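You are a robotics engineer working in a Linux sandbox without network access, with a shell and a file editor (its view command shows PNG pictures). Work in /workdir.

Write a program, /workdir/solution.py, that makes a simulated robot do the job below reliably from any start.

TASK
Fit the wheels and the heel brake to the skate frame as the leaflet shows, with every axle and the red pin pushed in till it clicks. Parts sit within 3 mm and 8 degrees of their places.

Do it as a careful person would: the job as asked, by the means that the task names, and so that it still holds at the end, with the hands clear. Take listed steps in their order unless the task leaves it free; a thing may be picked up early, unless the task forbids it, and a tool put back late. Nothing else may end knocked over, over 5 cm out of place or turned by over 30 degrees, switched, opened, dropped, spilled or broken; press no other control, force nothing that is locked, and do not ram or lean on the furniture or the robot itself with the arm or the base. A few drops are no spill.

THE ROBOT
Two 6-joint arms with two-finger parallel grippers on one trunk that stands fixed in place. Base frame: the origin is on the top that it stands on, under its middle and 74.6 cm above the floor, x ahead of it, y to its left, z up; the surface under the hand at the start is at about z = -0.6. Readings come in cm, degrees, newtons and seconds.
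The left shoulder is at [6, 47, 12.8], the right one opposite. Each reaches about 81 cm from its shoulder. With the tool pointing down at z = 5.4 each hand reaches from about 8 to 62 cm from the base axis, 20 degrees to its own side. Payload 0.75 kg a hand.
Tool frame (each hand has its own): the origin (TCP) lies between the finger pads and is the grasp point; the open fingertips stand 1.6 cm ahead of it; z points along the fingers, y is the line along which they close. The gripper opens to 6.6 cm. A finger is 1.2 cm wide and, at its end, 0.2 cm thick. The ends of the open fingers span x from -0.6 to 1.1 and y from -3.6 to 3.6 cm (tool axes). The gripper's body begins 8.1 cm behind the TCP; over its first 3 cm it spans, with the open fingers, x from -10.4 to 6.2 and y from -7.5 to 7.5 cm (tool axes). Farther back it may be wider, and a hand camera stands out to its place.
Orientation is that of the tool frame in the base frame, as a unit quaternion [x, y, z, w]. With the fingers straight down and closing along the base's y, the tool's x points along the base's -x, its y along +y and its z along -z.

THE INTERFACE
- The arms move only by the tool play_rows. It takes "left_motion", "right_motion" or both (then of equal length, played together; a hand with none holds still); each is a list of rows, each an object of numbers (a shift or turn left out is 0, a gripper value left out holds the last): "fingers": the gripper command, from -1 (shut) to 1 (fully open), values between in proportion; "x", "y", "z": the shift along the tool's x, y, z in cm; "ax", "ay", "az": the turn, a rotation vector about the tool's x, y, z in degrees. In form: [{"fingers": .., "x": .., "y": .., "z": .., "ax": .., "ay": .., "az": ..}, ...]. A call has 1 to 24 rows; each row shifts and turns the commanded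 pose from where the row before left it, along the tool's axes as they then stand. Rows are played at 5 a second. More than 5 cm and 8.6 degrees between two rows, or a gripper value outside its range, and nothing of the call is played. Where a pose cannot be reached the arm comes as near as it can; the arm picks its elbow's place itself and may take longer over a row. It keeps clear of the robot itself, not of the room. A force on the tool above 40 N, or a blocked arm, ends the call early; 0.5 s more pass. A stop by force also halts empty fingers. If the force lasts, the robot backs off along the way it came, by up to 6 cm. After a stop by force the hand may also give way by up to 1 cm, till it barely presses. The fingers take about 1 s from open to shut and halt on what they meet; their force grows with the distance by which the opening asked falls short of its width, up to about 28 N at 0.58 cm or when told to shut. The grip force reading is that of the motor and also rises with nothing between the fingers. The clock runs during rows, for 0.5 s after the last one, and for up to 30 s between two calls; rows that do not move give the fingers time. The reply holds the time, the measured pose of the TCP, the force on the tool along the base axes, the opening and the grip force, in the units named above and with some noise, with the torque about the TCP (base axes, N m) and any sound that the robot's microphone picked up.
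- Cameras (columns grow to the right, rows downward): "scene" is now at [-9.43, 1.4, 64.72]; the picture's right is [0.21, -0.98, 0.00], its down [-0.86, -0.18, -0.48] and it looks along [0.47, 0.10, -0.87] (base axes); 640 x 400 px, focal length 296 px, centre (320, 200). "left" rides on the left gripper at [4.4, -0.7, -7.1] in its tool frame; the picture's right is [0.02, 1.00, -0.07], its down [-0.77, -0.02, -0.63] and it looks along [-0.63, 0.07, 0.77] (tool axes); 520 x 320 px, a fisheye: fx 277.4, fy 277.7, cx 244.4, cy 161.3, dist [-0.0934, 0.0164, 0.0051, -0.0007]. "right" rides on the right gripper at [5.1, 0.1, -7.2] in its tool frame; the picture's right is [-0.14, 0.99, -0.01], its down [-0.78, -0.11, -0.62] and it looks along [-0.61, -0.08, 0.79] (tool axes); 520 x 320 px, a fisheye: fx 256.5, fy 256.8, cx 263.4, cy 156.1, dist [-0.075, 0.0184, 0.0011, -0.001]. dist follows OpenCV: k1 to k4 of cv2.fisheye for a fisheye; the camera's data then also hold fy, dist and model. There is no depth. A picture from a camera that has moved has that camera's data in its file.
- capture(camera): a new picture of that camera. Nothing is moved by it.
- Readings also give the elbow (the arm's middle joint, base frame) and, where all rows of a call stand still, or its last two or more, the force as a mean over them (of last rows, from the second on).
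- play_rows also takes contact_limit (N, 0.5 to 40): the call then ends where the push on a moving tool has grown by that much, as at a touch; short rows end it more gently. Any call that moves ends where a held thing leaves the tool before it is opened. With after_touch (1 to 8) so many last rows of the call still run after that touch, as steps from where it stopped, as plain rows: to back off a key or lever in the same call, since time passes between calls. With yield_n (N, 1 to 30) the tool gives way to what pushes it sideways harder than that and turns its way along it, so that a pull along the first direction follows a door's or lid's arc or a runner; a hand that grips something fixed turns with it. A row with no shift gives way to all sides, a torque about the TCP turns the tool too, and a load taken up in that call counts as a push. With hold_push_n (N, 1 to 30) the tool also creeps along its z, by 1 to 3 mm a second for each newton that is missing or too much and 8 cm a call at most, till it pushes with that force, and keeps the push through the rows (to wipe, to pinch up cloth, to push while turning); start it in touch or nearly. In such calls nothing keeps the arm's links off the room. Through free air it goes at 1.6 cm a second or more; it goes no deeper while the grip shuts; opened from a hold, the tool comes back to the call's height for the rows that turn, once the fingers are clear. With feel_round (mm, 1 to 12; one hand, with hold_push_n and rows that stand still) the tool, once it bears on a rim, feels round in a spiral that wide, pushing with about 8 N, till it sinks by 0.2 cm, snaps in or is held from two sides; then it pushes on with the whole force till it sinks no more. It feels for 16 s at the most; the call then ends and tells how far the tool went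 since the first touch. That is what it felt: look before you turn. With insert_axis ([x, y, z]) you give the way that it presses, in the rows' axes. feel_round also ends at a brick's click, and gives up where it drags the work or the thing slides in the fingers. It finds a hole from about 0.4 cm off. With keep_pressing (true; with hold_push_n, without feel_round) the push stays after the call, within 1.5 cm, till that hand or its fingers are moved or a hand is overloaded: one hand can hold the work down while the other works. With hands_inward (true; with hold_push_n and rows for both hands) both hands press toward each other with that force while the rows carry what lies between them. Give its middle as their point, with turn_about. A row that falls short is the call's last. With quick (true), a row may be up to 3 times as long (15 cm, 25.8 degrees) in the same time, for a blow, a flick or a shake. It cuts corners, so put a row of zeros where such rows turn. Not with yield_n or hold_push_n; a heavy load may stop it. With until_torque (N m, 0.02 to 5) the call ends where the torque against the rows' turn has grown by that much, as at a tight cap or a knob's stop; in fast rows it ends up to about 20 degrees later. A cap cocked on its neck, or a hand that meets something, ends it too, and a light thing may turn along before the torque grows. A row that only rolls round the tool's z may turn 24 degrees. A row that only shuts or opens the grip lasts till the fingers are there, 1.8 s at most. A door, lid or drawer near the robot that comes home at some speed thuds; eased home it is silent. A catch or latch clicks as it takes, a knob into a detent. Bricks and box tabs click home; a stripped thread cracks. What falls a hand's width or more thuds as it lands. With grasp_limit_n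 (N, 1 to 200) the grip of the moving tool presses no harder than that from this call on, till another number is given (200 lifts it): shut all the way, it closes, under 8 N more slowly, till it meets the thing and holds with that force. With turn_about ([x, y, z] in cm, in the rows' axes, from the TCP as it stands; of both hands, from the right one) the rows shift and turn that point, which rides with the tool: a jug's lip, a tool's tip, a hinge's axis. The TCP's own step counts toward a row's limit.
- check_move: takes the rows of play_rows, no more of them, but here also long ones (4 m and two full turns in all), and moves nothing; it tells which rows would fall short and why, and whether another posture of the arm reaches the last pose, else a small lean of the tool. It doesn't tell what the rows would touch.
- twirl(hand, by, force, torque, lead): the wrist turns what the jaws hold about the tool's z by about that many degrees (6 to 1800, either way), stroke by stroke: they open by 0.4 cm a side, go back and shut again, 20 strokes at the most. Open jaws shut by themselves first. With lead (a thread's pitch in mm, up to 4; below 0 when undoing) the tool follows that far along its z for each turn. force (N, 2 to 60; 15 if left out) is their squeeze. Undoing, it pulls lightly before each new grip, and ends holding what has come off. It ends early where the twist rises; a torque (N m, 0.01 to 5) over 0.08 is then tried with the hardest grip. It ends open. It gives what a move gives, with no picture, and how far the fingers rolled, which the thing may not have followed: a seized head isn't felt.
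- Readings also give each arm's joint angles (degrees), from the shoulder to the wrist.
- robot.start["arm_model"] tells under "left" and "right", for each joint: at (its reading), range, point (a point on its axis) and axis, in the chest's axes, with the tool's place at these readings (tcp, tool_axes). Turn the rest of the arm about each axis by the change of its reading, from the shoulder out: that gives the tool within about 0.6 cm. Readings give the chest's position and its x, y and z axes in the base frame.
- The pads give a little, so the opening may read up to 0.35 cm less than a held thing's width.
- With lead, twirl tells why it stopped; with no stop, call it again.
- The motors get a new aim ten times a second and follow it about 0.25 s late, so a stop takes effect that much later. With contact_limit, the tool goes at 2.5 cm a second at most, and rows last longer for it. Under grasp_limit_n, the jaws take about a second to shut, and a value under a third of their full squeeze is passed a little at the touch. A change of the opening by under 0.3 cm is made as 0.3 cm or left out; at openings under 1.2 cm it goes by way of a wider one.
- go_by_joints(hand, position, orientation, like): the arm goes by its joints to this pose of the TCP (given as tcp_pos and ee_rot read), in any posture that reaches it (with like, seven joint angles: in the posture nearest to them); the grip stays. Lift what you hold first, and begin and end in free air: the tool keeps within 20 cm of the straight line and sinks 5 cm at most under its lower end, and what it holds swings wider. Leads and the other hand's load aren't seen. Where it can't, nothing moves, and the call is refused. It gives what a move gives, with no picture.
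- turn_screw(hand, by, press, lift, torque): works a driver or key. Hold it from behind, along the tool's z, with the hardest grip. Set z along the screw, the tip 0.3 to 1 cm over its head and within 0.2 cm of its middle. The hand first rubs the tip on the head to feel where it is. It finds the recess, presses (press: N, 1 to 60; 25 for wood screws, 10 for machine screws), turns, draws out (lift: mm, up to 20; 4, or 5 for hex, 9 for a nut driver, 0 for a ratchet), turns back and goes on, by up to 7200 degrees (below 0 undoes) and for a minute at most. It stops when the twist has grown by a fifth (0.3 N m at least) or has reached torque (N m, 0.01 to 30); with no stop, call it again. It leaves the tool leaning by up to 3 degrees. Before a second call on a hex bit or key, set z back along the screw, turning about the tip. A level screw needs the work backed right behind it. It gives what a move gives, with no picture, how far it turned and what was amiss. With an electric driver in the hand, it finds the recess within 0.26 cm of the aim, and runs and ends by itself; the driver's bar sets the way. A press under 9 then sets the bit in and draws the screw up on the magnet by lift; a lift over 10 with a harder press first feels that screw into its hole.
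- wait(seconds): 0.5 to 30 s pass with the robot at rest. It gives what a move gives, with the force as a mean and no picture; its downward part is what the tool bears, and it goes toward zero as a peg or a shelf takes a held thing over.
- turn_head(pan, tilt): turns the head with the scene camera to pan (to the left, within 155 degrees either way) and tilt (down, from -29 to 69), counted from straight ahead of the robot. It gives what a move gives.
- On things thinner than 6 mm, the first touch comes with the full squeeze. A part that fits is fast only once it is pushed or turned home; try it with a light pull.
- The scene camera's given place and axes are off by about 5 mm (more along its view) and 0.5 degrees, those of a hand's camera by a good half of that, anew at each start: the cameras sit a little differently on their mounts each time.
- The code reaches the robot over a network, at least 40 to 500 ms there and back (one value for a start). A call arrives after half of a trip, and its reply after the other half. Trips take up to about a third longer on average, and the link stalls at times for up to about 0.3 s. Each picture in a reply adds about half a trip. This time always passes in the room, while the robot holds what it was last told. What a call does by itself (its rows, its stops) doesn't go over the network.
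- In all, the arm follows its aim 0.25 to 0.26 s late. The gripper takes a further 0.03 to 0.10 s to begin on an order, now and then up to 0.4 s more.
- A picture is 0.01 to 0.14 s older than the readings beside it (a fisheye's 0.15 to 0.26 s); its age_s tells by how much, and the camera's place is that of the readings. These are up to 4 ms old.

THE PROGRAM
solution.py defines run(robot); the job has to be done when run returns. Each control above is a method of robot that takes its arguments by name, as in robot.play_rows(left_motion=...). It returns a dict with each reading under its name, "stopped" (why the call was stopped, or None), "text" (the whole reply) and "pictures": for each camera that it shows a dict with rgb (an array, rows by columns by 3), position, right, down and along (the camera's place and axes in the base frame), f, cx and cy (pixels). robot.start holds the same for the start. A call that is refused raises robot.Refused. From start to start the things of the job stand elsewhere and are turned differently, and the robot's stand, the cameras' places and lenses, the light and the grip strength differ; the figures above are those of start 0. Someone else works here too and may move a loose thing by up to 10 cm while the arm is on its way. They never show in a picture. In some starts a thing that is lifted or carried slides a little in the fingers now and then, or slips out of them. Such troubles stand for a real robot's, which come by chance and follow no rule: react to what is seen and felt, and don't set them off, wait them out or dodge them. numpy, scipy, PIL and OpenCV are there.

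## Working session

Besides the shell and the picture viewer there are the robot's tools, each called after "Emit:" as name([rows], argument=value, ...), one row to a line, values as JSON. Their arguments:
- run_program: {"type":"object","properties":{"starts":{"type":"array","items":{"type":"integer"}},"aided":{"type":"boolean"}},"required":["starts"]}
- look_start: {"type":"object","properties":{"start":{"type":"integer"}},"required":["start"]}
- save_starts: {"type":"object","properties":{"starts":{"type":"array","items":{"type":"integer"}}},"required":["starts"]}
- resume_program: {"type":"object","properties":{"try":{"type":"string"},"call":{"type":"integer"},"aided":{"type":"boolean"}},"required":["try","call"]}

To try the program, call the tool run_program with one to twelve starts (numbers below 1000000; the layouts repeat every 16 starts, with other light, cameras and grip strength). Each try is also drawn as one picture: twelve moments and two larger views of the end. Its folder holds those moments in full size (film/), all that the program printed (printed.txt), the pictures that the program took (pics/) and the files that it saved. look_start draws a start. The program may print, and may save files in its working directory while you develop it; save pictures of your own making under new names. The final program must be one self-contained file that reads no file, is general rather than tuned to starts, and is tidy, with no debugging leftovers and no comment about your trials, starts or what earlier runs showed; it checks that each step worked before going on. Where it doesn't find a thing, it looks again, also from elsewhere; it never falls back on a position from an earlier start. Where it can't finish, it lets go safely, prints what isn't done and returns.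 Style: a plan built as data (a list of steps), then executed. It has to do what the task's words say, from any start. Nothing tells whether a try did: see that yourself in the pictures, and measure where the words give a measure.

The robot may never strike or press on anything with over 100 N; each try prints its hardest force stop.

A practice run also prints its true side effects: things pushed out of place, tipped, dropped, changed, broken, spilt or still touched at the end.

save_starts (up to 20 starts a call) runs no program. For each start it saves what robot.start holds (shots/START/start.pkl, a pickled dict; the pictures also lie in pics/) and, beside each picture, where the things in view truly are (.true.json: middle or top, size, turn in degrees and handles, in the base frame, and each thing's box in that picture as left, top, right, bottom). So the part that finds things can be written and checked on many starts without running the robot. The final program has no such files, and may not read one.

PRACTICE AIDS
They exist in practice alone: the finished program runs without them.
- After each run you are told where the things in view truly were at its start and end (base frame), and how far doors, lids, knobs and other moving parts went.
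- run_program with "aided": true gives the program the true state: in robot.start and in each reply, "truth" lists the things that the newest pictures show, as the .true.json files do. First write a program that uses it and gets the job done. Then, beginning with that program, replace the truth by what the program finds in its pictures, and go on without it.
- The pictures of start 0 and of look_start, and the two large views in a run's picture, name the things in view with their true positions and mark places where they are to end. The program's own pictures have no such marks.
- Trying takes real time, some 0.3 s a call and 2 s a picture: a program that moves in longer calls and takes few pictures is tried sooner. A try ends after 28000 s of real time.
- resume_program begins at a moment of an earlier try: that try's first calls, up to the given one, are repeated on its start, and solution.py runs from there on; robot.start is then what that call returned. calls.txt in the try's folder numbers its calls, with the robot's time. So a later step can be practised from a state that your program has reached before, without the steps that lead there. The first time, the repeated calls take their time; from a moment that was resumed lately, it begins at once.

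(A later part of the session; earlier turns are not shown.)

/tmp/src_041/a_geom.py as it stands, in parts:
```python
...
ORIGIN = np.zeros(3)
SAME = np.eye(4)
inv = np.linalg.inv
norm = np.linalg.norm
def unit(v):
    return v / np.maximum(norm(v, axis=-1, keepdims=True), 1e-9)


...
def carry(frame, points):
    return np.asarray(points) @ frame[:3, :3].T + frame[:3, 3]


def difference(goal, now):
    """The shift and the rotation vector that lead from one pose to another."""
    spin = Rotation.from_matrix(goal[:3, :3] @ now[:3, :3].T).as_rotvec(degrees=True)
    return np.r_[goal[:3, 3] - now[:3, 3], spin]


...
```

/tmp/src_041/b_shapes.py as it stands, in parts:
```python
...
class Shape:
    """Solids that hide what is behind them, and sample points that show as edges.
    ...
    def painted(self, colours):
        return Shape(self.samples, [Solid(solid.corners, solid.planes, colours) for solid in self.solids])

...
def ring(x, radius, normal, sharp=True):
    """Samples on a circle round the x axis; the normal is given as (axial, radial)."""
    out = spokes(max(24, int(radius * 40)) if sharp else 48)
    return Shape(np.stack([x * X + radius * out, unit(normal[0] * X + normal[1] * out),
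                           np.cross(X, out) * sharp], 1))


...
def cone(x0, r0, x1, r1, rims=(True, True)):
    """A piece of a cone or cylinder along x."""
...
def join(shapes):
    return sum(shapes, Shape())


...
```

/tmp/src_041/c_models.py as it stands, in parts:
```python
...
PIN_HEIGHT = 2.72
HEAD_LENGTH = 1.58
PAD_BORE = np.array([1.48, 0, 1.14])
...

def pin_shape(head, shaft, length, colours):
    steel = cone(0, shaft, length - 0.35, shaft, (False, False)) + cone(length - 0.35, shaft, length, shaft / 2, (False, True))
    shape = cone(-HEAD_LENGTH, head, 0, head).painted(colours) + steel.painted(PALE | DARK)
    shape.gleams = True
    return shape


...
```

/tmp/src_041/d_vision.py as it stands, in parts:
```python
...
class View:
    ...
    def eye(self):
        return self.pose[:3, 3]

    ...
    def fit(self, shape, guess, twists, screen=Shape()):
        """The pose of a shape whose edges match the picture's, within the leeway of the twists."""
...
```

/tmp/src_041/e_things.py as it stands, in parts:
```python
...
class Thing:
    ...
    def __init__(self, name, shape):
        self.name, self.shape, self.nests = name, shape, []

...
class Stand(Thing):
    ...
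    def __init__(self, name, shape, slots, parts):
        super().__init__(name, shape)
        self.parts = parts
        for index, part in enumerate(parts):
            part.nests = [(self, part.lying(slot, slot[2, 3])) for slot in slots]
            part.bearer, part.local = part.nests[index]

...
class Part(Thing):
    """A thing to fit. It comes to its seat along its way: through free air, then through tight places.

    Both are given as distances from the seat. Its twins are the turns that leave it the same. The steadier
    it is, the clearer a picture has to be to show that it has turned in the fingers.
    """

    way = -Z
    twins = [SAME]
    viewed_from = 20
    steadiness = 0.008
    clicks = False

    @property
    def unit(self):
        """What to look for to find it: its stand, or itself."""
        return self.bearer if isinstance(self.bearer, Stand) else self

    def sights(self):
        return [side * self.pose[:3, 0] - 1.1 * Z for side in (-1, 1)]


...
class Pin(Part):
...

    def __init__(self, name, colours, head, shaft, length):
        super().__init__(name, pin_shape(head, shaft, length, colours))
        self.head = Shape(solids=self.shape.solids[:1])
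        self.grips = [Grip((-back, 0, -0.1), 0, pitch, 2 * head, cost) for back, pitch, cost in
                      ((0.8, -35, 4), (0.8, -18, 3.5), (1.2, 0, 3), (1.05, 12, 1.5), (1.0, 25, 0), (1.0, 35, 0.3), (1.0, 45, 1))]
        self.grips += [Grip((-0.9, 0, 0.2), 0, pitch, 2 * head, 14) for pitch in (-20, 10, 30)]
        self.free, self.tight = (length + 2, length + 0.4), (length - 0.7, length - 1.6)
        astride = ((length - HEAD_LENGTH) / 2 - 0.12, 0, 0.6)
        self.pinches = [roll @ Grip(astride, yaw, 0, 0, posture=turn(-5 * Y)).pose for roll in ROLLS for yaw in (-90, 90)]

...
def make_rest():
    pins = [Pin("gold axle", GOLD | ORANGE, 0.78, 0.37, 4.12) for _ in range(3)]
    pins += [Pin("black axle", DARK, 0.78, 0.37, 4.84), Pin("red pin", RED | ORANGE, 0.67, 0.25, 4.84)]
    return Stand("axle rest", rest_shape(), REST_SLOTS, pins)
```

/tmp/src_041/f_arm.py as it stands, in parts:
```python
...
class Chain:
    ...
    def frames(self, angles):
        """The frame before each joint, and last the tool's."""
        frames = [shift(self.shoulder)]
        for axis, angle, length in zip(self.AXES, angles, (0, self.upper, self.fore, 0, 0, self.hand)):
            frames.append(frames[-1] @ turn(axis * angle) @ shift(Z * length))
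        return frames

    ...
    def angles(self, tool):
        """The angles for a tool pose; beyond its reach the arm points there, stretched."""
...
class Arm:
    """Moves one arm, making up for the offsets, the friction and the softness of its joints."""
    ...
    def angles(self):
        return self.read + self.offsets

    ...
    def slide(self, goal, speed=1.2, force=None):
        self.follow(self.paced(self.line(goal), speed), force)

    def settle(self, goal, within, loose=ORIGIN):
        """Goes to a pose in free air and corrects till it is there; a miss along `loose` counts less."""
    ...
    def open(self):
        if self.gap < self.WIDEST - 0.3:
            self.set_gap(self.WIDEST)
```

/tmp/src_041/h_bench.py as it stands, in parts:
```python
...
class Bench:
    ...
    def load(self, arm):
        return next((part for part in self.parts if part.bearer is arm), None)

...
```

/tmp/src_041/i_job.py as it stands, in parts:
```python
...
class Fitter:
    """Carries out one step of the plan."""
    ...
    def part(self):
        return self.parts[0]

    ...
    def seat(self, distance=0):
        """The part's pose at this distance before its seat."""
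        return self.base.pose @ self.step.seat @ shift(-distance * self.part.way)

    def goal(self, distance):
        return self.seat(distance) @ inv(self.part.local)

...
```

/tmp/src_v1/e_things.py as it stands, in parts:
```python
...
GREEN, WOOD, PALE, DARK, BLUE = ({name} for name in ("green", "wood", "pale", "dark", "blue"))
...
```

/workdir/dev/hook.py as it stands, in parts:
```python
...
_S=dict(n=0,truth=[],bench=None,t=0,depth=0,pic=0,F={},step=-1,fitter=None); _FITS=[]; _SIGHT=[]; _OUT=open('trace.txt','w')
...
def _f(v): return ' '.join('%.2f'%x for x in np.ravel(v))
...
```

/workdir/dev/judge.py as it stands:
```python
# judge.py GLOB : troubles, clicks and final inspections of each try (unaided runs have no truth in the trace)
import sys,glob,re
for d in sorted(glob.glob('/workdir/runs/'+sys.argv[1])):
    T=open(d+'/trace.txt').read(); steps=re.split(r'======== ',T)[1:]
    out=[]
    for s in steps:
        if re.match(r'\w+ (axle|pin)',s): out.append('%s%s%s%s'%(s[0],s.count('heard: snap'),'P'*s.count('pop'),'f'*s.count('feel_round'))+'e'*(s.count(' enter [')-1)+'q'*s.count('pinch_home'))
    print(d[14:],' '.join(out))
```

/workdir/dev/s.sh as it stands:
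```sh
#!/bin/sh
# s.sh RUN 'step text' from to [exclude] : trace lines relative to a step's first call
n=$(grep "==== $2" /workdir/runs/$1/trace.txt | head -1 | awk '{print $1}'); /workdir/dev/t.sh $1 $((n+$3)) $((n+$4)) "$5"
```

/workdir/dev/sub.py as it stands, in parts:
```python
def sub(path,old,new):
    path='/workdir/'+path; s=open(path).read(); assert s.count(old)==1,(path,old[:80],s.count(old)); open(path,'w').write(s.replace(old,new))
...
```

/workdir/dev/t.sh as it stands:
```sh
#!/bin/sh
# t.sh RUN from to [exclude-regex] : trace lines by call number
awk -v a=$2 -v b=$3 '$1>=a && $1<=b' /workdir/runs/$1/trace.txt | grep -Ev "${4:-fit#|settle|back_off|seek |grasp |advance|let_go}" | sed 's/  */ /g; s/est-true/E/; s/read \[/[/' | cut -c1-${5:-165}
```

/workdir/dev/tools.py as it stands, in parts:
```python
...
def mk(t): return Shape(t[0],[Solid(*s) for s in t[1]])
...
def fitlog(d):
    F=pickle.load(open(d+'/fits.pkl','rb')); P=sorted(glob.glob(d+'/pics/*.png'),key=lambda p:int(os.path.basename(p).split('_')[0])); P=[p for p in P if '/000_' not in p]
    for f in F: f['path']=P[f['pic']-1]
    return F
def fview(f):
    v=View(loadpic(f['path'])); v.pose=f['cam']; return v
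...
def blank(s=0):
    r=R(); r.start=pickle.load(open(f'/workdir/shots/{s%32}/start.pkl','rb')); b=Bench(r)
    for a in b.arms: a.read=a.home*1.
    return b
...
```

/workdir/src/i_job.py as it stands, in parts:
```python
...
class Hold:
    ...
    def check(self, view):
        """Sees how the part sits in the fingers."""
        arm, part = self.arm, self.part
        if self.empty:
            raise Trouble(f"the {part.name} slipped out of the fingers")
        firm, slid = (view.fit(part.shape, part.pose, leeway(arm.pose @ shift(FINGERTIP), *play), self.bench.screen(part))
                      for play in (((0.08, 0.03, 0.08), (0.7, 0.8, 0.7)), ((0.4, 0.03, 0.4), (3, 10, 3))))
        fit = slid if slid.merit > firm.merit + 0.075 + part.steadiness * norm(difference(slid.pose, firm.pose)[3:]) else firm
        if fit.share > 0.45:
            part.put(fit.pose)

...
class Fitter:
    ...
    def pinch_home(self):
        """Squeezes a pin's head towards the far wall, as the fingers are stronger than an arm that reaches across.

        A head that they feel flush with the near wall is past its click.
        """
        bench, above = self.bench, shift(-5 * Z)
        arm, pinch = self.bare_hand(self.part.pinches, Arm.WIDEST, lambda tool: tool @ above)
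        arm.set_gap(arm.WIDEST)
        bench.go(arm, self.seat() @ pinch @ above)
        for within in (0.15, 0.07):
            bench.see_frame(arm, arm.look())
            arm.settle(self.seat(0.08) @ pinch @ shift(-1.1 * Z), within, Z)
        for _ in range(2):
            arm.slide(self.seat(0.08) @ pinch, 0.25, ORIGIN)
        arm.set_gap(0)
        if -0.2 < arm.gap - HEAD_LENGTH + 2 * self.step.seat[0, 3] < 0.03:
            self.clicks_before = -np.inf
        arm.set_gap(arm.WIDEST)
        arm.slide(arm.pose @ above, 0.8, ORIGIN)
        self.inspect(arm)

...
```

```bash
cd /workdir && grep -n "steadiness\|HEAD_LENGTH\|\.head\b" src/*.py && python - <<'EOF'
exec(open('dev/sub.py').read())
sub('src/c_models.py',"HEAD_LENGTH = 1.58","HEAD_LENGTH = 1.6")
sub('src/c_models.py',"def pin_shape(head, shaft, length, colours):\n","def pin_shape(head, bevel, shaft, length, colours):\n    knob = cone(bevel - HEAD_LENGTH, head, 0, head) + cone(-HEAD_LENGTH, head - bevel, bevel - HEAD_LENGTH, head, (True, False))\n")
sub('src/c_models.py',"    shape = cone(-HEAD_LENGTH, head, 0, head).painted(colours) + steel.painted(PALE | DARK)\n","    button = ring(-HEAD_LENGTH - 0.1, 0.3, (-1, 0))\n    shape = knob.painted(colours) + steel.painted(PALE | DARK) + button\n")
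sub('src/e_things.py',"    def __init__(self, name, colours, head, shaft, length):\n        super().__init__(name, pin_shape(head, shaft, length, colours))\n        self.head = Shape(solids=self.shape.solids[:1])","    def __init__(self, name, colours, head, bevel, shaft, length):\n        super().__init__(name, pin_shape(head, bevel, shaft, length, colours))\n        self.head = Shape(solids=self.shape.solids[:2])")
sub('src/e_things.py',"0.78, 0.37, 4.12)","0.78, 0.06, 0.39, 4.12)")
sub('src/e_things.py',"0.78, 0.37, 4.84)","0.78, 0.06, 0.39, 4.84)")
sub('src/e_things.py',"0.67, 0.25, 4.84)","0.67, 0.01, 0.27, 4.84)")
sub('src/e_things.py',"    steadiness = 0\n","    steadiness = 0.003\n")
sub('src/i_job.py',"        fit = slid if slid.merit > firm.merit + 0.075 + part.steadiness * norm(difference(slid.pose, firm.pose)[3:]) else firm","        fit = slid if slid.merit > firm.merit + part.steadiness * (9.5 + norm(difference(slid.pose, firm.pose)[3:])) else firm")
sub('src/i_job.py',"if -0.2 < arm.gap - HEAD_LENGTH + 2 * self.step.seat[0, 3] < 0.03:","if -0.22 < arm.gap - HEAD_LENGTH + 2 * self.step.seat[0, 3] < 0.01:")
EOF
cat src/e_zlookout.py; sed -n '/def refit/,/def look_at/p' src/h_bench.py | head -70
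```

```text
src/c_models.py:13:HEAD_LENGTH = 1.58
src/c_models.py:44:    shape = cone(-HEAD_LENGTH, head, 0, head).painted(colours) + steel.painted(PALE | DARK)
src/e_things.py:150:    steadiness = 0.008
src/e_things.py:178:    steadiness = 0
src/e_things.py:184:        self.head = Shape(solids=self.shape.solids[:1])
src/e_things.py:189:        astride = ((length - HEAD_LENGTH) / 2 - 0.12, 0, 0.6)
src/e_things.py:197:        return 0.5 * (view.coloured(self.head, frame, screen) - 0.7)
src/i_job.py:105:        fit = slid if slid.merit > firm.merit + 0.075 + part.steadiness * norm(difference(slid.pose, firm.pose)[3:]) else firm
src/i_job.py:360:        if -0.2 < arm.gap - HEAD_LENGTH + 2 * self.step.seat[0, 3] < 0.03:

# ---------------------------------------------------------------- looking for things

Sighting = namedtuple("Sighting", "score pose flat")


def best_first(sightings):
    return sorted((sighting for sighting in sightings if sighting.score > 0.9), key=itemgetter(0), reverse=True)


class Lookout:
    """Searches a picture for a thing, making little of what the known things account for."""

    def __init__(self, thing, view, screen, level, expected):
        self.thing, self.shape, self.view, self.screen = thing, thing.whole(), view, screen
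        self.level, self.expected = level, expected
        coarse = np.dstack(np.meshgrid(*(np.arange(0.5, extent, 2) for extent in view.size)))
        sights = view.rays(coarse.reshape(-1, 2))
        known, depth = np.zeros(len(sights), np.uint8), np.full(len(sights), np.inf)
        for solid in screen.solids:
            lines, enters = solid.met(view.eye, sights)
            known[lines] |= solid.colours
            depth[lines] = np.minimum(depth[lines], enters)
        known, self.depth = (layer.reshape(coarse.shape[:2]).repeat(2, 0).repeat(2, 1) for layer in (known, depth))
        self.known = np.bitwise_or.reduce([np.roll(known, step, (0, 1)) for step in itertools.product((-3, 0, 3), repeat=2)])
        self.plain = view.colours & (self.known | GREEN) > 0
        points, along = view.outline(screen, Shape())
        _, miss, trust = view.edges.match(*view.trace(points, along))
        self.traces = points[(trust > 0.3) & (np.abs(miss) < 2)]

    def nearness(self, points):
        """From 1 where the thing is expected down to 0 far from there."""
        return 1 if self.expected is None else 1 / (1 + (norm(points - self.expected, axis=-1) / 15) ** 2)

    def belied(self, frame):
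        """How many edge samples of the known things show, though the thing would hide them."""
        view, shape = self.view, self.shape.bulk().at(frame)
        middle = view.project(shape.middle)
        rays = view.rays(middle + 1.12 * (view.project(self.traces) - middle))
        return shape.hides(view.eye + rays * norm(self.traces - view.eye, axis=1)[:, None], view.eye).sum()

    def apart(self, points):
        """For each set of points, the share of its surroundings that shows just the table and the known things."""
        view, ways = self.view, spokes(12)[:, 1:]
        pixels, distances = view.project(points), norm(points[:, :1] - view.eye, axis=2, keepdims=True)
        corners = np.take_along_axis(pixels, np.argmax(pixels @ ways.T, axis=1)[..., None], 1)
        corners += ways * (2.5 + 0.5 * view.focal / distances)
        sides = np.roll(corners, 1, axis=1) - corners
        plain = np.mean([view.sample(self.plain, corners + part * sides) for part in (0.17, 0.5, 0.83)], axis=0)
        return np.average(plain, 1, norm(sides, axis=2))

    def rate(self, turns, middles):
        """The area that shows the thing's colours less the area that doesn't, as far as it stands apart.

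        What gleams may show in any colour, so its outline has to run along edges instead.
        """
        view, shape, backs = self.view, self.shape, turns.inv().as_matrix()
        points, normals, colours = shape.skin
        points, normals = (points - shape.middle) @ backs + middles[:, None], normals @ backs
        distances, pixels = norm(points - view.eye, axis=2), view.project(points)
        facing = (normals * (view.eye - points)).sum(axis=2) / distances
        match, known = (view.sample(layer, pixels) & colours > 0 for layer in (view.colours, self.known))
        hidden = view.sample(self.depth, pixels) < distances - 0.5
        evidence = np.where(match, np.where(known | hidden, 0.2, 1), np.where(hidden, 0, -1))
        if shape.gleams:
            on_edge = view.sample(view.matt_edges.distances.min(axis=0), pixels) < 2
            outlined = np.average(on_edge, 1, np.exp(-(facing / 0.4) ** 2))[:, None]
            evidence = np.where(colours == shape.solids[0].colours, evidence, 0.5 + 0.3 * evidence) * outlined ** 2
        return (evidence * np.maximum(facing, 0) / distances ** 2).mean(axis=1) * (0.05 + self.apart(points) ** 2)

    def heights(self, points, turns):
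        return self.level - (turns.as_matrix()[:, 2] @ points.T).min(axis=1, keepdims=True)

    def spot(self, tumbles, count):
        """The likeliest poses: in one of its postures on the table or, if it tumbles, any way on anything."""
        view, shape, random, tries = self.view, self.shape, np.random.default_rng(0), 3000
        main, (points, _, colours) = shape.solids[0].colours, shape.skin
        points, size = points - shape.middle, shape.size
        _, blobs, stats, _ = cv2.connectedComponentsWithStats(view.colours & ~self.known & main)
        pixels = np.argwhere(view.colours & main)[:, ::-1]
        pixels = pixels[WORK_AREA.contains(view.on_level(pixels, self.level))]
        if not len(pixels):
            return []
        areas = stats[view.sample(blobs, pixels), cv2.CC_STAT_AREA]
        chances = self.nearness(view.on_level(pixels, self.level)) / np.sqrt(areas + 50)
        pixels = random.choice(pixels, tries, p=chances / chances.sum())
        loose = tumbles & (random.random((tries, 1)) < 0.6)
        turns = (Rotation.from_rotvec(random.uniform(-np.pi, np.pi, (tries, 3)) * np.where(loose, 1, Z))
                 * Rotation.from_matrix(random.choice(self.thing.postures, tries)[:, :3, :3]))
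        lifts = loose * random.exponential(2, (tries, 1))
        offsets = turns.apply(random.choice(points[colours == main], tries))
        aims = view.on_level(pixels, self.heights(points, turns) + lifts + offsets[:, 2:]) - offsets
        for jitter in (0.25, 0.18, 0.12, 0.08, 0.05, 0.03, 0):
            heights = self.heights(points, turns) + lifts
            middles = view.eye + (aims - view.eye) * (heights - view.eye[2]) / (aims[:, 2:] - view.eye[2])
            to_table = (view.eye[2] - self.level) / unit(view.eye - middles)[:, 2]
            scores = self.rate(turns, middles) * to_table ** 2 * (1 - 0.04 * lifts[:, 0]) * (1 + self.nearness(middles))
            ranked = np.argsort(-scores)[:600]
            placed = points @ turns[ranked].inv().as_matrix()
            looks = (placed.transpose(0, 2, 1) @ placed).reshape(-1, 9) / (len(points) * size)
            feet = view.eye + unit(middles - view.eye) * to_table[:, None]
            best = ranked[distinct(np.c_[feet[ranked], looks, 2 * placed.mean(axis=1)], 0.4 * size, 20)]
            kin = np.tile(best, 40)
            noise = jitter * random.standard_normal((len(kin), 7))
            noise[:len(best)] = 0
            loose, aims = loose[kin], middles[kin] + size * noise[:, :3]
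            turns = Rotation.from_rotvec(1.5 * noise[:, 3:6] * np.where(loose, 1, Z)) * turns[kin]
            lifts = loose * np.clip(lifts[kin] + 6 * noise[:, 6:], 0, 9)
        return [pose(rotation, aim) @ shift(-shape.middle) for rotation, aim, _ in zip(turns.as_matrix(), aims, best[:count])]

    def judge(self, guess, flat, freedom=1.0):
        """Fits the thing near a guess; scores its edges, its colours and how likely it is to lie so."""
        thing, shape, view, screen = self.thing, self.shape, self.view, self.screen
        guess = thing.lying(guess, self.level) if flat else guess
        play = ((0.6, 0.6, 0.1 if view.arm else 0.3), (0.5, 0.5, 2.5 + 15 / shape.size)) if flat else (0.7, 12)
        fit = view.fit(shape, guess, freedom * leeway(shift(carry(guess, shape.middle)), *play), screen)
        skin, sight = carry(fit.pose, shape.skin[0]), carry(fit.pose, shape.middle) - view.eye
        gaps = screen.distance(skin)
        if fit.share < 0.35 or (gaps < 0).mean() > thing.most_sunk:
            return Sighting(0, guess, flat)
        height = 0 if flat else thing.height(fit.pose, self.level)
        frame = shift(-min(height, 0) * sight / sight[2]) @ fit.pose
        score = fit.merit + view.coloured(shape, fit.pose, screen) + thing.marked(view, fit.pose, screen)
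        score += 0.05 * flat + 0.05 * (thing.tilt(fit.pose, thing.postures[0]) < 20)
        score -= 0.3 * abs(np.clip(min(height, max(gaps.min(), 0)), -0.8, 0.8)) + self.belied(frame) / fit.seen
        if thing.fallen:
            score += min(self.apart(skin[None])[0] - 0.75, 0) + 0.2 * (self.nearness(view.eye + sight) - 1)
        return Sighting(score, frame, flat)

    def sightings(self):
        """The different poses that the thing may have, the best first."""
        thing = self.thing
        found = [self.judge(guess, True) for guess in self.spot(False, 4)]
        if thing.found:
            found.append(self.judge(thing.pose, thing.lies_flat(self.level)))
        if thing.fallen:
            guesses = [nest for nest in thing.nest_poses() if self.view.coloured(self.shape, nest, self.screen) > 0.5]
            guesses += [sighting.pose for sighting in best_first(found)] + self.spot(True, 12)
            found += [self.judge(guess, False) for guess in guesses]
        for _, frame, flat in sorted(found, key=itemgetter(0))[-2:]:
            found += [self.judge(guess, flat) for guess in thing.alike(frame)]
        found = best_first(found)
        looks = np.array([np.r_[carry(frame, self.shape.middle), 4 * frame[:3, 0], 2 * flat] for _, frame, flat in found])
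        return [found[index] for index in distinct(looks, 1, 5)]

    def places(self):
        middles = np.array([carry(sighting.pose, self.shape.middle) for sighting in self.sightings()])
        return middles[distinct(middles, 4, 3)]

    def agreed(self, other, sighting):
        """A sighting as this and another picture bear it out together."""
        for freedom in (1, 0.35):
            there = other.judge(sighting.pose, sighting.flat, freedom)
            sighting = self.judge(there.pose, there.flat, freedom)
        return sighting._replace(score=(there.score + sighting.score) / 2)


    def refit(self, thing, view, shifts, turns, guesses=None):
        """Corrects a thing's pose by a picture; tells whether it was there."""
        screen, shape = self.screen(thing), thing.whole()
        fits = [view.fit(shape, guess, leeway(shift(guess[:3, 3]), shifts, turns), screen) for guess in guesses or [thing.pose]]
        coloured, fit = max(((view.coloured(shape, fit.pose, screen), fit) for fit in fits),
                            key=lambda entry: entry[0] + entry[1].merit)
        if fit.share < 0.5 or coloured < np.clip(0.95 - fit.share, 0.12, 0.35):
            return False
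        thing.put(fit.pose)
        return True

    def locate(self, part, view):
        """Corrects a loose part's pose, and its stand's; what isn't there any more counts as lost."""
        base = part.unit
        tilt = 0.4 if base.lies_flat(self.level) else 4
        if not self.refit(base, view, (0.3, 0.3, 0.2), (tilt, tilt, 2.5)):
            base.lose()
        elif base is not part and not self.refit(part, view, (0.2, 0.2, 0.1), 2):
            part.lose()
        if not part.found:
            raise Trouble(f"the {part.name} is not where it was")
```

```bash
cd /workdir && cat dev/resight.py; cat > dev/pincheck.py <<'EOF'
import os; os.environ['OMP_NUM_THREADS']=os.environ['OPENBLAS_NUM_THREADS']='1'
exec(open('/workdir/dev/tools.py').read())
cv2.setNumThreads(1)
from multiprocessing import Pool
B=blank(); P={p.name:p for p in B.parts}
def kind(f):
    c=np.vstack([s[0] for s in f['shape'][1]]); e=np.ptp(c,axis=0)
    if len(f['shape'][1])!=3 or e[1]>1.7: return None
    return 'red pin' if e[1]<1.4 else 'gold axle' if e[0]<6 else 'black axle'
J=[]
for d in sorted(glob.glob('/workdir/runs/04[012]*')):
    for f in fitlog(d):
        if f['who'] in('<listcomp>','refit') and kind(f) and f['share']>.45: J.append(f)
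J=[J[i] for i in np.random.default_rng(0).permutation(len(J))[:360]]
def job(f):
    r=fview(f).fit(P[kind(f)].shape,f['guess'],f['twists'],mk(f['screen']))
    return kind(f),f['share'],r.share,*difference(inv(f['pose'])@r.pose,SAME)
with Pool(2) as p: O=p.map(job,J,8)
for k in ('gold axle','black axle','red pin'):
    A=np.array([o[1:] for o in O if o[0]==k]); print(k,len(A),'share',A[:,:2].mean(0),'diff pct',np.percentile(A[:,1]-A[:,0],[0,5,50,95]),'pose mean',A[:,2:].mean(0),'sd',A[:,2:].std(0))
EOF
time python dev/pincheck.py
```

```text
# resight.py RUNGLOB [name] : runs the logged sightings again
exec(open('/workdir/dev/tools.py').read())
for d in sorted(glob.glob('/workdir/runs/'+sys.argv[1])):
    for k,f in enumerate(fitlog(d)):
        if f['who'].startswith('sight') and any(a in f['who'] or a==str(k) for a in sys.argv[2:]):
            b,t=world(f); t0=time.time(); S=b.sightings(t,fview(f)); print(d[-6:],k,f['path'][-9:-4],'%.1fs'%(time.time()-t0),*['%.2f@%s'%(s,carry(p,t.shape.middle).round(1)) for s,p in S],S[0][1][2,:3] if S else '')
gold axle 206 share [0.77 0.8 ] diff pct [-0.22 -0.06  0.01  0.16] pose mean [ 0.02  0.   -0.01 -0.    0.04 -0.03] sd [0.11 0.03 0.02 0.03 0.75 0.38]
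black axle 62 share [0.75 0.76] diff pct [-0.1  -0.09  0.01  0.13] pose mean [ 0.01  0.   -0.    0.    0.04 -0.06] sd [0.08 0.   0.01 0.01 0.8  0.24]
red pin 92 share [0.77 0.77] diff pct [-0.12 -0.08  0.01  0.08] pose mean [ 0.03 -0.   -0.01 -0.    0.05  0.01] sd [0.05 0.01 0.02 0.01 0.49 0.24]
real	0m39.065s
user	1m8.437s
sys	0m3.085s
```

```bash
cd /workdir && cat > dev/x_land.py <<'EOF'

# ---- experiment: where a slide lands in free air
_LOG=open('land.txt','w'); _enter0=Fitter.enter
def _enter(s):
    arm,part=s.hold.arm,s.part
    if part.clicks and not hasattr(s,'tested'):
        s.tested=1; R=s.seat()[:3,:3]; d=part.free[1]; L=part.free[1]-0.4
        tip=lambda dist:(carry(part.pose,L*X)-carry(s.seat(dist),L*X))@R
        for k in range(4):
            if k%2: arm.settle(s.goal(d+1.5),0.2,s.way)
            arm.settle(s.goal(d+0.6),0.07,s.way); a=tip(d+0.6)
            arm.slide(s.goal(d),0.25,ORIGIN); c=tip(d)
            print(part.name.split()[0],arm.side,'%.0f'%arm.angles[2],'AB'[k%2],'|',_f([*a,*c]),'|',_f(arm.slack[:3]),file=_LOG,flush=True)
    _enter0(s)
Fitter.enter=_enter
_JL=open('joints.txt','w'); _follow3=Arm.follow
def _follow4(s,path,force=None):
    q0=s.read.copy(); _follow3(s,path,force)
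    print(int(s.side=='right'),int(force is None),len(path),*np.round([*q0,*s.read,*s.chain.angles(s.command),*(path[-1]-s.offsets)],3),int(_S['bench'].load(s) is not None),file=_JL,flush=True)
Arm.follow=_follow4
EOF
dev/build.sh dev/x_land.py; grep -n "def load" -A4 src/h_bench.py
```

```text
100:    def load(self, arm):
101-        return next((part for part in self.parts if part.bearer is arm), None)
102-
103-    def others(self, *without):
104-        return join(thing.shape.at(thing.pose) for thing in self.things if thing.found and thing not in without)
```

Emit:
run_program(starts=[300,301,44,51], aided=true)

```text
start 300: the program ran to its end; ended at 1110 s after 562 calls; force stops 0; side effects: none; picture: runs/043_start300/film.png
truly, at the start (base frame, cm): white wheel middle [31.1, 27.8, 3.4], turned -46.0 degrees; orange wheel middle [26.3, 23.0, 3.6], turned -46.0 degrees; orange wheel middle [24.7, 34.3, 3.6], turned -46.0 degrees; white wheel middle [19.8, 29.6, 3.4], turned -46.0 degrees; brake holder middle [33.0, -30.5, 1.1], turned -108.0 degrees; brake pad middle [47.3, -25.2, 1.1], turned -43.0 degrees; gold axle middle [17.4, -25.7, 1.2], turned -73.0 degrees; gold axle middle [18.6, -29.5, 1.2], turned -73.0 degrees; gold axle middle [19.8, -33.3, 1.2], turned -73.0 degrees; black axle middle [21.3, -37.0, 1.2], turned -73.0 degrees; red pin middle [22.5, -40.9, 1.1], turned -73.0 degrees; axle rest middle [19.6, -33.4, 0.3], turned -73.0 degrees; wheel rack middle [25.6, 28.6, 0.5], turned -46.0 degrees; skate leaflet middle [62.1, -2.5, 12.5], turned -88.0 degrees
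truly, at the end (base frame, cm): white wheel middle [34.5, 9.8, 5.8], turned -82.0 degrees; orange wheel middle [36.7, -5.6, 5.8], turned -82.0 degrees; orange wheel middle [35.6, 2.1, 5.8], turned -82.0 degrees; white wheel middle [37.8, -13.4, 5.8], turned -82.0 degrees; brake holder middle [38.3, -17.2, 5.7], turned -81.0 degrees; brake pad middle [38.7, -19.9, 7.3], turned -82.0 degrees; gold axle middle [33.7, 9.7, 5.8], turned -82.0 degrees; gold axle middle [34.8, 2.0, 5.8], turned -82.0 degrees; gold axle middle [35.9, -5.7, 5.8], turned -82.0 degrees; black axle middle [37.0, -13.4, 5.8], turned -82.0 degrees; red pin middle [38.0, -19.9, 6.5], turned -82.0 degrees; axle rest middle [19.6, -33.6, 0.3], turned -73.0 degrees; wheel rack middle [25.3, 28.7, 0.5], turned -45.0 degrees
Done: white wheel into place 4
Done: orange wheel into place 3
Done: orange wheel into place 2
Done: white wheel into place 1
Done: gold axle through wheel 1
Done: gold axle through wheel 2
Done: gold axle through wheel 3
Done: brake holder onto the heel
Done: black axle through the holder and wheel 4
Done: brake pad into the holder
Done: red pin through the holder and the pad

start 301: the program ran to its end; ended at 1259 s after 699 calls; force stops 0; side effects: none; picture: runs/043_start301/film.png
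truly, at the start (base frame, cm): white wheel middle [29.6, 25.3, 3.2], turned 71.0 degrees; orange wheel middle [23.1, 27.4, 3.4], turned 71.0 degrees; orange wheel middle [32.6, 33.9, 3.4], turned 71.0 degrees; white wheel middle [26.2, 36.2, 3.2], turned 71.0 degrees; brake holder middle [39.5, -20.9, 0.9], turned -90.0 degrees; brake pad middle [46.8, -27.6, 0.9], turned -104.0 degrees; gold axle middle [22.0, -10.3, 1.0], turned -69.0 degrees; gold axle middle [23.4, -14.0, 1.0], turned -69.0 degrees; gold axle middle [26.6, -21.4, 1.0], turned -69.0 degrees; black axle middle [24.8, -17.8, 1.0], turned -69.0 degrees; red pin middle [28.0, -25.1, 0.9], turned -69.0 degrees; axle rest middle [24.6, -17.9, 0.1], turned -69.0 degrees; skate leaflet middle [55.1, -0.9, 12.3], turned -95.0 degrees; wheel rack middle [27.9, 30.8, 0.3], turned -109.0 degrees
truly, at the end (base frame, cm): white wheel middle [35.9, -2.3, 5.6], turned 86.0 degrees; orange wheel middle [36.5, 5.5, 5.6], turned 86.0 degrees; orange wheel middle [37.1, 13.3, 5.6], turned 86.0 degrees; white wheel middle [37.7, 21.0, 5.6], turned 86.0 degrees; brake holder middle [35.6, -6.1, 5.5], turned -94.0 degrees; brake pad middle [35.4, -8.8, 7.1], turned 86.0 degrees; gold axle middle [37.0, 21.1, 5.6], turned -94.0 degrees; gold axle middle [36.4, 13.3, 5.6], turned -94.0 degrees; gold axle middle [35.8, 5.6, 5.6], turned -94.0 degrees; black axle middle [35.2, -2.2, 5.6], turned -94.0 degrees; red pin middle [34.8, -8.7, 6.3], turned -94.0 degrees; wheel rack middle [27.6, 30.9, 0.3], turned -109.0 degrees; axle rest middle [24.7, -18.1, 0.1], turned -70.0 degrees
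Done: white wheel into place 4
Done: orange wheel into place 3
Done: orange wheel into place 2
Done: white wheel into place 1
Done: gold axle through wheel 1
Done: gold axle through wheel 2
Done: gold axle through wheel 3
Done: brake holder onto the heel
Done: black axle through the holder and wheel 4
Done: brake pad into the holder
Done: red pin through the holder and the pad

start 44: the program ran to its end; ended at 1286 s after 713 calls; force stops 0; side effects: none; picture: runs/043_start44/film.png
truly, at the start (base frame, cm): white wheel middle [31.1, 27.8, 3.4], turned -46.0 degrees; orange wheel middle [26.3, 23.0, 3.6], turned -46.0 degrees; orange wheel middle [24.7, 34.3, 3.6], turned -46.0 degrees; white wheel middle [19.8, 29.6, 3.4], turned -46.0 degrees; brake holder middle [33.0, -30.6, 1.1], turned -108.0 degrees; brake pad middle [47.3, -25.2, 1.1], turned -43.0 degrees; gold axle middle [17.4, -25.7, 1.2], turned -73.0 degrees; gold axle middle [18.6, -29.5, 1.2], turned -73.0 degrees; gold axle middle [19.8, -33.3, 1.2], turned -73.0 degrees; black axle middle [21.3, -37.0, 1.2], turned -73.0 degrees; red pin middle [22.5, -40.9, 1.1], turned -73.0 degrees; axle rest middle [19.6, -33.4, 0.3], turned -73.0 degrees; wheel rack middle [25.6, 28.5, 0.5], turned -46.0 degrees; skate leaflet middle [62.1, -2.5, 12.5], turned -88.0 degrees
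truly, at the end (base frame, cm): white wheel middle [34.5, 9.8, 5.8], turned 98.0 degrees; orange wheel middle [36.7, -5.6, 5.8], turned -82.0 degrees; orange wheel middle [35.6, 2.1, 5.8], turned -82.0 degrees; white wheel middle [37.8, -13.4, 5.8], turned -82.0 degrees; brake holder middle [38.3, -17.2, 5.7], turned -81.0 degrees; brake pad middle [38.7, -19.9, 7.3], turned -81.0 degrees; gold axle middle [33.7, 9.7, 5.8], turned -82.0 degrees; gold axle middle [34.8, 2.0, 5.8], turned -82.0 degrees; gold axle middle [35.9, -5.7, 5.8], turned -82.0 degrees; black axle middle [37.0, -13.4, 5.8], turned -82.0 degrees; red pin middle [38.0, -20.0, 6.5], turned -81.0 degrees; axle rest middle [19.6, -33.8, 0.3], turned -73.0 degrees; wheel rack middle [25.4, 28.7, 0.5], turned -45.0 degrees
white wheel into place 4: stopped in row 6 (left hand): the held thing left the tool; the commanded pose is now the measured one; trying again
Done: white wheel into place 4
Done: orange wheel into place 3
Done: orange wheel into place 2
white wheel into place 1: stopped in row 10 (left hand): the held thing left the tool; the commanded pose is now the measured one; trying again
Done: white wheel into place 1
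Done: gold axle through wheel 1
Done: gold axle through wheel 2
Done: gold axle through wheel 3
brake holder onto the heel: stopped in row 7 (right hand): the held thing left the tool; the commanded pose is now the measured one; trying again
Done: brake holder onto the heel
Done: black axle through the holder and wheel 4
Done: brake pad into the holder
Done: red pin through the holder and the pad

start 51: the program ran to its end; ended at 1136 s after 636 calls; force stops 0; side effects: none; picture: runs/043_start51/film.png
truly, at the start (base frame, cm): white wheel middle [26.7, 52.8, 4.2], turned 119.0 degrees; orange wheel middle [20.8, 49.5, 4.4], turned 119.0 degrees; orange wheel middle [22.3, 60.8, 4.4], turned 119.0 degrees; white wheel middle [16.3, 57.6, 4.2], turned 119.0 degrees; brake holder middle [35.8, -9.1, 1.8], turned -78.0 degrees; brake pad middle [46.9, -2.2, 1.9], turned -63.0 degrees; gold axle middle [19.8, -20.2, 2.0], turned -96.0 degrees; gold axle middle [20.6, -8.3, 2.0], turned -96.0 degrees; gold axle middle [19.9, -16.2, 2.0], turned -96.0 degrees; black axle middle [20.2, -12.2, 2.0], turned -96.0 degrees; red pin middle [19.4, -24.2, 1.9], turned -96.0 degrees; skate leaflet middle [44.1, 23.7, 13.3], turned -85.0 degrees; axle rest middle [19.6, -16.2, 1.0], turned -96.0 degrees
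truly, at the end (base frame, cm): white wheel middle [30.2, 9.8, 6.6], turned 102.0 degrees; orange wheel middle [27.0, 25.1, 6.6], turned 102.0 degrees; orange wheel middle [28.6, 17.5, 6.6], turned -78.0 degrees; white wheel middle [25.4, 32.8, 6.6], turned -78.0 degrees; brake holder middle [31.0, 6.1, 6.4], turned -78.0 degrees; brake pad middle [31.6, 3.4, 8.1], turned -77.0 degrees; gold axle middle [27.9, 17.3, 6.6], turned -78.0 degrees; gold axle middle [24.6, 32.6, 6.6], turned -78.0 degrees; gold axle middle [26.3, 25.0, 6.6], turned -78.0 degrees; black axle middle [29.5, 9.7, 6.6], turned -78.0 degrees; red pin middle [30.9, 3.3, 7.3], turned -78.0 degrees; wheel rack middle [21.3, 55.1, 1.3], turned -61.0 degrees; skate leaflet middle [44.1, 23.7, 13.3], turned -85.0 degrees; axle rest middle [19.6, -16.6, 1.0], turned -96.0 degrees
Done: white wheel into place 4
Done: orange wheel into place 3
Done: orange wheel into place 2
Done: white wheel into place 1
Done: gold axle through wheel 1
Done: gold axle through wheel 2
Done: gold axle through wheel 3
Done: brake holder onto the heel
Done: black axle through the holder and wheel 4
Done: brake pad into the holder
red pin through the holder and the pad: the red pin hasn't clicked home; trying again
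Done: red pin through the holder and the pad
```

```bash
cd /workdir; python - <<'EOF'
import glob,numpy as np
np.set_printoptions(precision=2,suppress=True,linewidth=170)
al={'A':[],'B':[]}
for d in sorted(glob.glob('runs/043_*')):
    R={'A':[],'B':[]}
    for l in open(d+'/land.txt'):
        h,v,s=l.split('|'); h=h.split(); R[h[3]].append([float(h[2]),*map(float,v.split()),*map(float,s.split())])
    for k in R:
        A=np.array(R[k]); al[k]+=R[k]; print(d,k,'z',A[:,6],'y',A[:,5].mean().round(2),A[:,5].std().round(2))
    print('  elbow',A[::2,0],'slack',A[0,7:],A[-1,7:])
for k in al:
    A=np.array(al[k]); print(k,A[:,5:7].mean(0),A[:,5:7].std(0),np.percentile(np.hypot(A[:,5],A[:,6]),[50,75,90]))
EOF
python dev/judge.py '043*'; dev/s.sh 043_start51 'red pin' 40 130 'fit#|agreed|settle' | cut -c1-110
```

```text
runs/043_start300 A z [ 0.19  0.02  0.31 -0.05  0.   -0.    0.1   0.    0.12  0.04] y -0.01 0.07
runs/043_start300 B z [-0.05  0.06  0.03 -0.    0.01 -0.05  0.06  0.03 -0.03 -0.04] y 0.05 0.08
  elbow [ 53.  60.  74.  77. 108.] slack [0.3  0.69 0.4 ] [0.26 0.49 0.54]
runs/043_start301 A z [ 0.03 -0.    0.25  0.05  0.13 -0.08  0.1  -0.01  0.03  0.08] y 0.02 0.16
runs/043_start301 B z [-0.11 -0.19 -0.03  0.03  0.    0.03  0.19 -0.    0.03  0.03] y -0.02 0.09
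  elbow [43. 53. 56. 67. 85.] slack [0.2  0.8  0.23] [0.29 0.66 0.41]
runs/043_start44 A z [ 0.36  0.1  -0.07  0.15  0.01  0.05  0.1  -0.02 -0.09 -0.03] y -0.02 0.07
runs/043_start44 B z [ 0.04 -0.01 -0.01 -0.04  0.07 -0.    0.01 -0.04 -0.06  0.03] y 0.0 0.09
  elbow [ 53.  60.  74.  77. 109.] slack [0.29 0.65 0.38] [0.33 0.56 0.51]
runs/043_start51 A z [ 0.07  0.01  0.17 -0.1   0.15  0.    0.01  0.08  0.2   0.07] y -0.02 0.09
runs/043_start51 B z [-0.09  0.03 -0.31 -0.19 -0.01 -0.01  0.07 -0.01 -0.12 -0.06] y 0.0 0.11
  elbow [131.  36.  56.  61.  62.] slack [0.24 0.25 0.46] [0.32 0.77 0.59]
A [-0.    0.06] [0.1 0.1] [0.12 0.17 0.27]
B [ 0.01 -0.02] [0.1  0.08] [0.1  0.14 0.2 ]
043_start300 g1 g1 g1 b1 r1
043_start301 g1 g1 g1q b1fq r1
043_start44 g1 g1 g1 b1 r1
043_start51 g1 g1 g1f b1f r1
 580 check: at -3.31 0.02 -0.09 0.04 0.11 -0.39 | hand 0.01 -0.01 0.05 0.19 0.37 0.90 gap 1.26 E 0.68 -0.09 -0
 581 slide: miss -0.00 -0.01 -0.07 force 0 [-3.5, -9.07, -0.17]
 582 slide: miss -0.36 0.06 -0.09 force 0 [-7.21, -15.6, -0.49]
 583 slide: miss -0.38 0.05 -0.04 force 3 [-8.61, -13.73, -1.95]
 584 slide: miss 0.12 -0.06 -0.09 force 5 [-1.82, 10.99, -0.54]
 585 slide: miss -0.06 -0.11 -0.06 force 5 [-9.19, -12.04, -1.72]
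 586 slide: miss -0.20 -0.08 -0.02 force 5 [-10.15, -12.78, -1.76]
 587 slide: miss -0.13 -0.02 -0.01 force 8 [-12.05, -10.62, -0.03]
 588 slide: miss -0.20 -0.06 -0.02 force 10 [-8.45, 7.94, 1.15]
 589 slide: miss -0.03 0.01 -0.02 force 0 [1.99, 7.84, 2.35]
 589 push: left 1.80 strength 14
 590 check: at -1.87 0.01 -0.06 0.43 0.76 -0.76 | hand 0.03 -0.00 0.05 0.23 0.39 1.08 gap 1.26 E 0.70 -0.01 -0
 590 let_go []
 592 slide: miss -0.08 0.06 -0.05 force 0 [0.08, -0.56, -4.4]
 593 slide: miss -0.25 0.08 -0.04 force 0 [0.21, -0.35, -4.11]
 595 inspect: at -1.89 0.06 -0.18 -0.05 -1.68 0.29 E 0.68 0.07 -0.41 yaw 0.5 tilt 90/88
 595 press_home []
 596 travel: right q [ 80 39 72 -32 60 83] at [24. 2. 8.3]
 598 set_gap: 0.00 -> 0.00 (20 N)
 600 slide: miss -0.17 0.03 -0.07 force 0 [-3.01, -8.67, -0.2]
 601 slide: miss -0.49 0.28 0.00 force 0 [-4.04, -5.85, -1.05]
 602 slide: miss -0.46 0.28 -0.07 force 3 [-5.63, -5.43, 0.91]
 603 slide: miss -0.24 0.13 -0.04 force 5 [-4.56, 8.24, -1.58]
 604 slide: miss -0.24 0.05 -0.10 force 8 [-6.52, 6.03, -0.55]
 605 slide: miss -0.23 0.01 -0.08 force 10 [-12.08, -5.17, -2.63]
 606 slide: miss -0.23 0.03 0.01 force 13 [-11.81, 7.12, -0.91]
 607 slide: miss -0.19 0.10 0.01 force 14 [-17.81, -12.68, -0.46]
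 608 slide: miss -0.26 -0.04 -0.23 force 14 [-17.3, -12.04, -0.1]
 609 surge: +3 [-18.03, -11.56, -0.01]
 610 slide: miss -0.26 0.14 -0.08 force 14 [-17.22, -5.05, -4.0]
 611 surge: +6 [-5.7, 1.5, -2.2]
 612 slide: miss -0.05 -0.03 -0.04 force 0 [-0.04, 3.31, -0.61]
 612 push: left -1.59 strength 14
 613 slide: miss -0.10 -0.09 0.11 force 0 [2.04, 10.23, -0.96]
 615 inspect: at -0.36 -0.10 0.06 -0.00 -0.20 0.47 E 0.48 -0.01 -0.20 yaw -0.3 tilt 90/90
 615 back_off []
 617 slide: miss -0.11 -0.06 0.06 force 0 [0.29, -0.53, -3.86]
 617 press_home []
 618 travel: right q [ 78 41 70 -32 60 80] at [25.4 2.3 8.3]
 620 set_gap: 0.00 -> 0.00 (19 N)
 623 slide: miss -0.01 0.02 -0.06 force 0 [-2.52, -8.58, -0.15]
 624 slide: miss -0.47 0.18 -0.25 force 0 [-4.83, -10.29, -0.56]
 625 slide: miss -0.47 0.25 0.03 force 3 [-3.81, 1.28, -3.07]
 626 slide: miss -0.25 -0.06 -0.14 force 5 [-4.11, 9.32, -0.49]
 627 slide: miss -0.24 -0.04 -0.15 force 8 [-10.68, -10.69, 0.28]
 628 slide: miss -0.22 0.03 0.03 force 10 [-11.23, -0.59, -2.94]
 629 slide: miss -0.22 0.02 -0.17 force 13 [-16.3, -11.27, 0.13]
 630 !! heard: snap
 630 slide: miss -0.05 -0.12 -0.11 force 14 [-13.28, 7.82, -1.15]
 631 slide: miss -0.02 -0.12 -0.06 force 0 [-0.97, -2.59, -0.78]
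 631 push: left 0.04 strength 14
 632 slide: miss -0.06 -0.01 -0.01 force 0 [2.35, 10.48, -0.69]
 634 inspect: at -0.07 -0.11 -0.01 -0.00 -0.62 0.32 E 0.46 -0.07 -0.26 yaw 0.5 tilt 91/89
 636 travel: right q [ 0 -19 102 2 96 -2] at [ 26.2 -46.6 25.1]
 636 END t=1136 cpu=104
```

```bash
cd /workdir && cat > dev/slack.py <<'EOF'
exec(open('/workdir/dev/tools.py').read())
ch=blank().arms[0].chain; print(ch.upper,ch.fore,ch.hand)
def reach(q):
    F=ch.frames(q); r=unit((F[1][:3,0]))
    return [(F[k][:3,3]-ch.shoulder)@r for k in (2,3,6)]
for d in sorted(glob.glob('runs/'+sys.argv[1])):
    A=np.loadtxt(d+'/joints.txt')
    for side in (0,1):
        B=A[(A[:,0]==side)&(A[:,1]==1)]; q0,q,c=B[:,3:9],B[:,9:15],B[:,15:21]; R=np.array([reach(x) for x in q]); out=[]
        for j in range(3):
            m=abs(q[:,j]-q0[:,j])>0.25; w=np.sign(q[m,j]-q0[m,j]); lag=(c-q)[m,j]
            L=((R[m,1]-40)/20 if j<2 else (R[m,1]-R[m,0]-25)/10)
            Xm=np.c_[np.ones(m.sum()),L,w,w*L]; W=np.ones(m.sum())
            for _ in range(6):
                p=np.linalg.lstsq(Xm*W[:,None],lag*W,rcond=None)[0]; e=lag-Xm@p; W=1/np.sqrt(1+(e/.1)**2)
            out.append('%s mad %.2f'%(p,np.median(abs(e))))
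        print(d[-8:],side,len(B),' | '.join(out))
EOF
python dev/slack.py '043*'
```

```text
30.58884437176403 29.998409957862766 19.975147058282197
start300 0 46 [-0.11  0.2   0.28  0.12] mad 0.08 | [-0.16 -0.61  0.73  0.3 ] mad 0.11 | [ 0.17 -0.5  -0.25  0.71] mad 0.17
start300 1 132 [0.03 0.03 0.29 0.06] mad 0.06 | [-0.61 -0.72  0.62  0.35] mad 0.13 | [-0.08  0.4   0.49 -0.25] mad 0.14
start301 0 69 [-0.06  0.04  0.24 -0.  ] mad 0.09 | [ 0.1  -0.28  0.44  0.05] mad 0.12 | [-0.17 -0.01  0.28 -0.54] mad 0.24
start301 1 202 [ 0.01 -0.    0.23  0.05] mad 0.10 | [-0.46 -0.67  0.62  0.29] mad 0.15 | [-0.02  0.5   0.47 -0.39] mad 0.19
_start44 0 83 [0.02 0.11 0.32 0.09] mad 0.15 | [-0.38 -0.82  0.75  0.58] mad 0.18 | [-0.17  0.71  0.43 -0.91] mad 0.30
_start44 1 178 [ 0.08 -0.04  0.32  0.01] mad 0.11 | [-0.66 -0.73  0.62  0.32] mad 0.19 | [-0.08  0.11  0.44 -0.02] mad 0.17
_start51 0 76 [-0.04  0.08  0.22  0.03] mad 0.12 | [-0.42 -0.47  0.42  0.24] mad 0.18 | [ 0.79 -1.36 -0.39  0.85] mad 0.15
_start51 1 146 [ 0.01 -0.08  0.22  0.08] mad 0.09 | [ 0.08 -0.46  0.69  0.19] mad 0.12 | [-0.42 -0.15  0.41 -0.05] mad 0.18
```

```bash
cd /workdir && cat > /tmp/s2.py <<'EOF'
exec(open('/workdir/dev/slack.py').read().split('for d in')[0])
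D=[]
for k,d in enumerate(sorted(glob.glob('runs/043*'))):
    A=np.loadtxt(d+'/joints.txt'); A=A[A[:,1]==1]; D.append(np.c_[A,2*k+A[:,0]])
B=np.vstack(D); q0,q,c=B[:,3:9],B[:,9:15],B[:,15:21]; R=np.array([reach(x) for x in q]); G=np.eye(8)[B[:,-1].astype(int)]
def fit(Xm,y):
    W=np.ones(len(y))
    for _ in range(8):
        p=np.linalg.lstsq(Xm*W[:,None],y*W,rcond=None)[0]; e=y-Xm@p; W=1/np.sqrt(1+(e/.15)**2)
    return p,np.median(abs(e)).round(3)
kn=[5,15,25,35,45,52,60]; H=np.array([np.interp(R[:,1],kn,e) for e in np.eye(len(kn))]).T
for j in range(3):
  for lo,hi in ((.15,5),(5,999)):
    m=(abs(q[:,j]-q0[:,j])>lo)&(abs(q[:,j]-q0[:,j])<hi); w=np.sign(q[m,j]-q0[m,j])[:,None]; lag=(c-q)[m,j]
    p,e=fit(np.c_[(G-G.mean(0))[m][:,1:],H[m],w*H[m]],lag); print(j,lo,m.sum(),'sag',p[7:14],'slack',p[14:],e,'| const',fit(np.c_[G[m],w],lag)[1])
print(np.histogram(R[:,1],kn)[0])
EOF
python /tmp/s2.py
```

```text
30.58884437176403 29.998409957862766 19.975147058282197
0 0.15 399 sag [-0.    0.13 -0.    0.   -0.03  0.02  0.06] slack [-0.    0.34  0.22  0.32  0.32  0.26  0.21] 0.083 | const 0.088
0 5 206 sag [-3.54 -0.54 -0.08 -0.03  0.05 -0.03  0.14] slack [ 3.54 -0.84  0.19  0.29  0.26  0.28  0.1 ] 0.101 | const 0.135
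1 0.15 461 sag [ 0.    0.31  0.05 -0.16 -0.41 -0.86 -1.29] slack [-0.    0.14  0.41  0.53  0.67  0.82  0.75] 0.121 | const 0.268
1 5 237 sag [-1.43  0.32  0.19  0.26  0.27  0.33 -0.03] slack [ 1.43  0.2   0.39  0.13  0.05 -0.29 -0.03] 0.155 | const 0.207
2 0.15 516 sag [-0.   -0.25 -0.3  -0.06 -0.06 -0.08  0.46] slack [-0.    0.38  0.49  0.45  0.41  0.4   0.42] 0.171 | const 0.178
2 5 226 sag [ 2.1  -0.18  0.06 -0.12 -0.11  0.32  0.35] slack [2.1  0.02 0.07 0.39 0.45 0.19 0.88] 0.165 | const 0.287
[  1 191 178 101 291 170]
```

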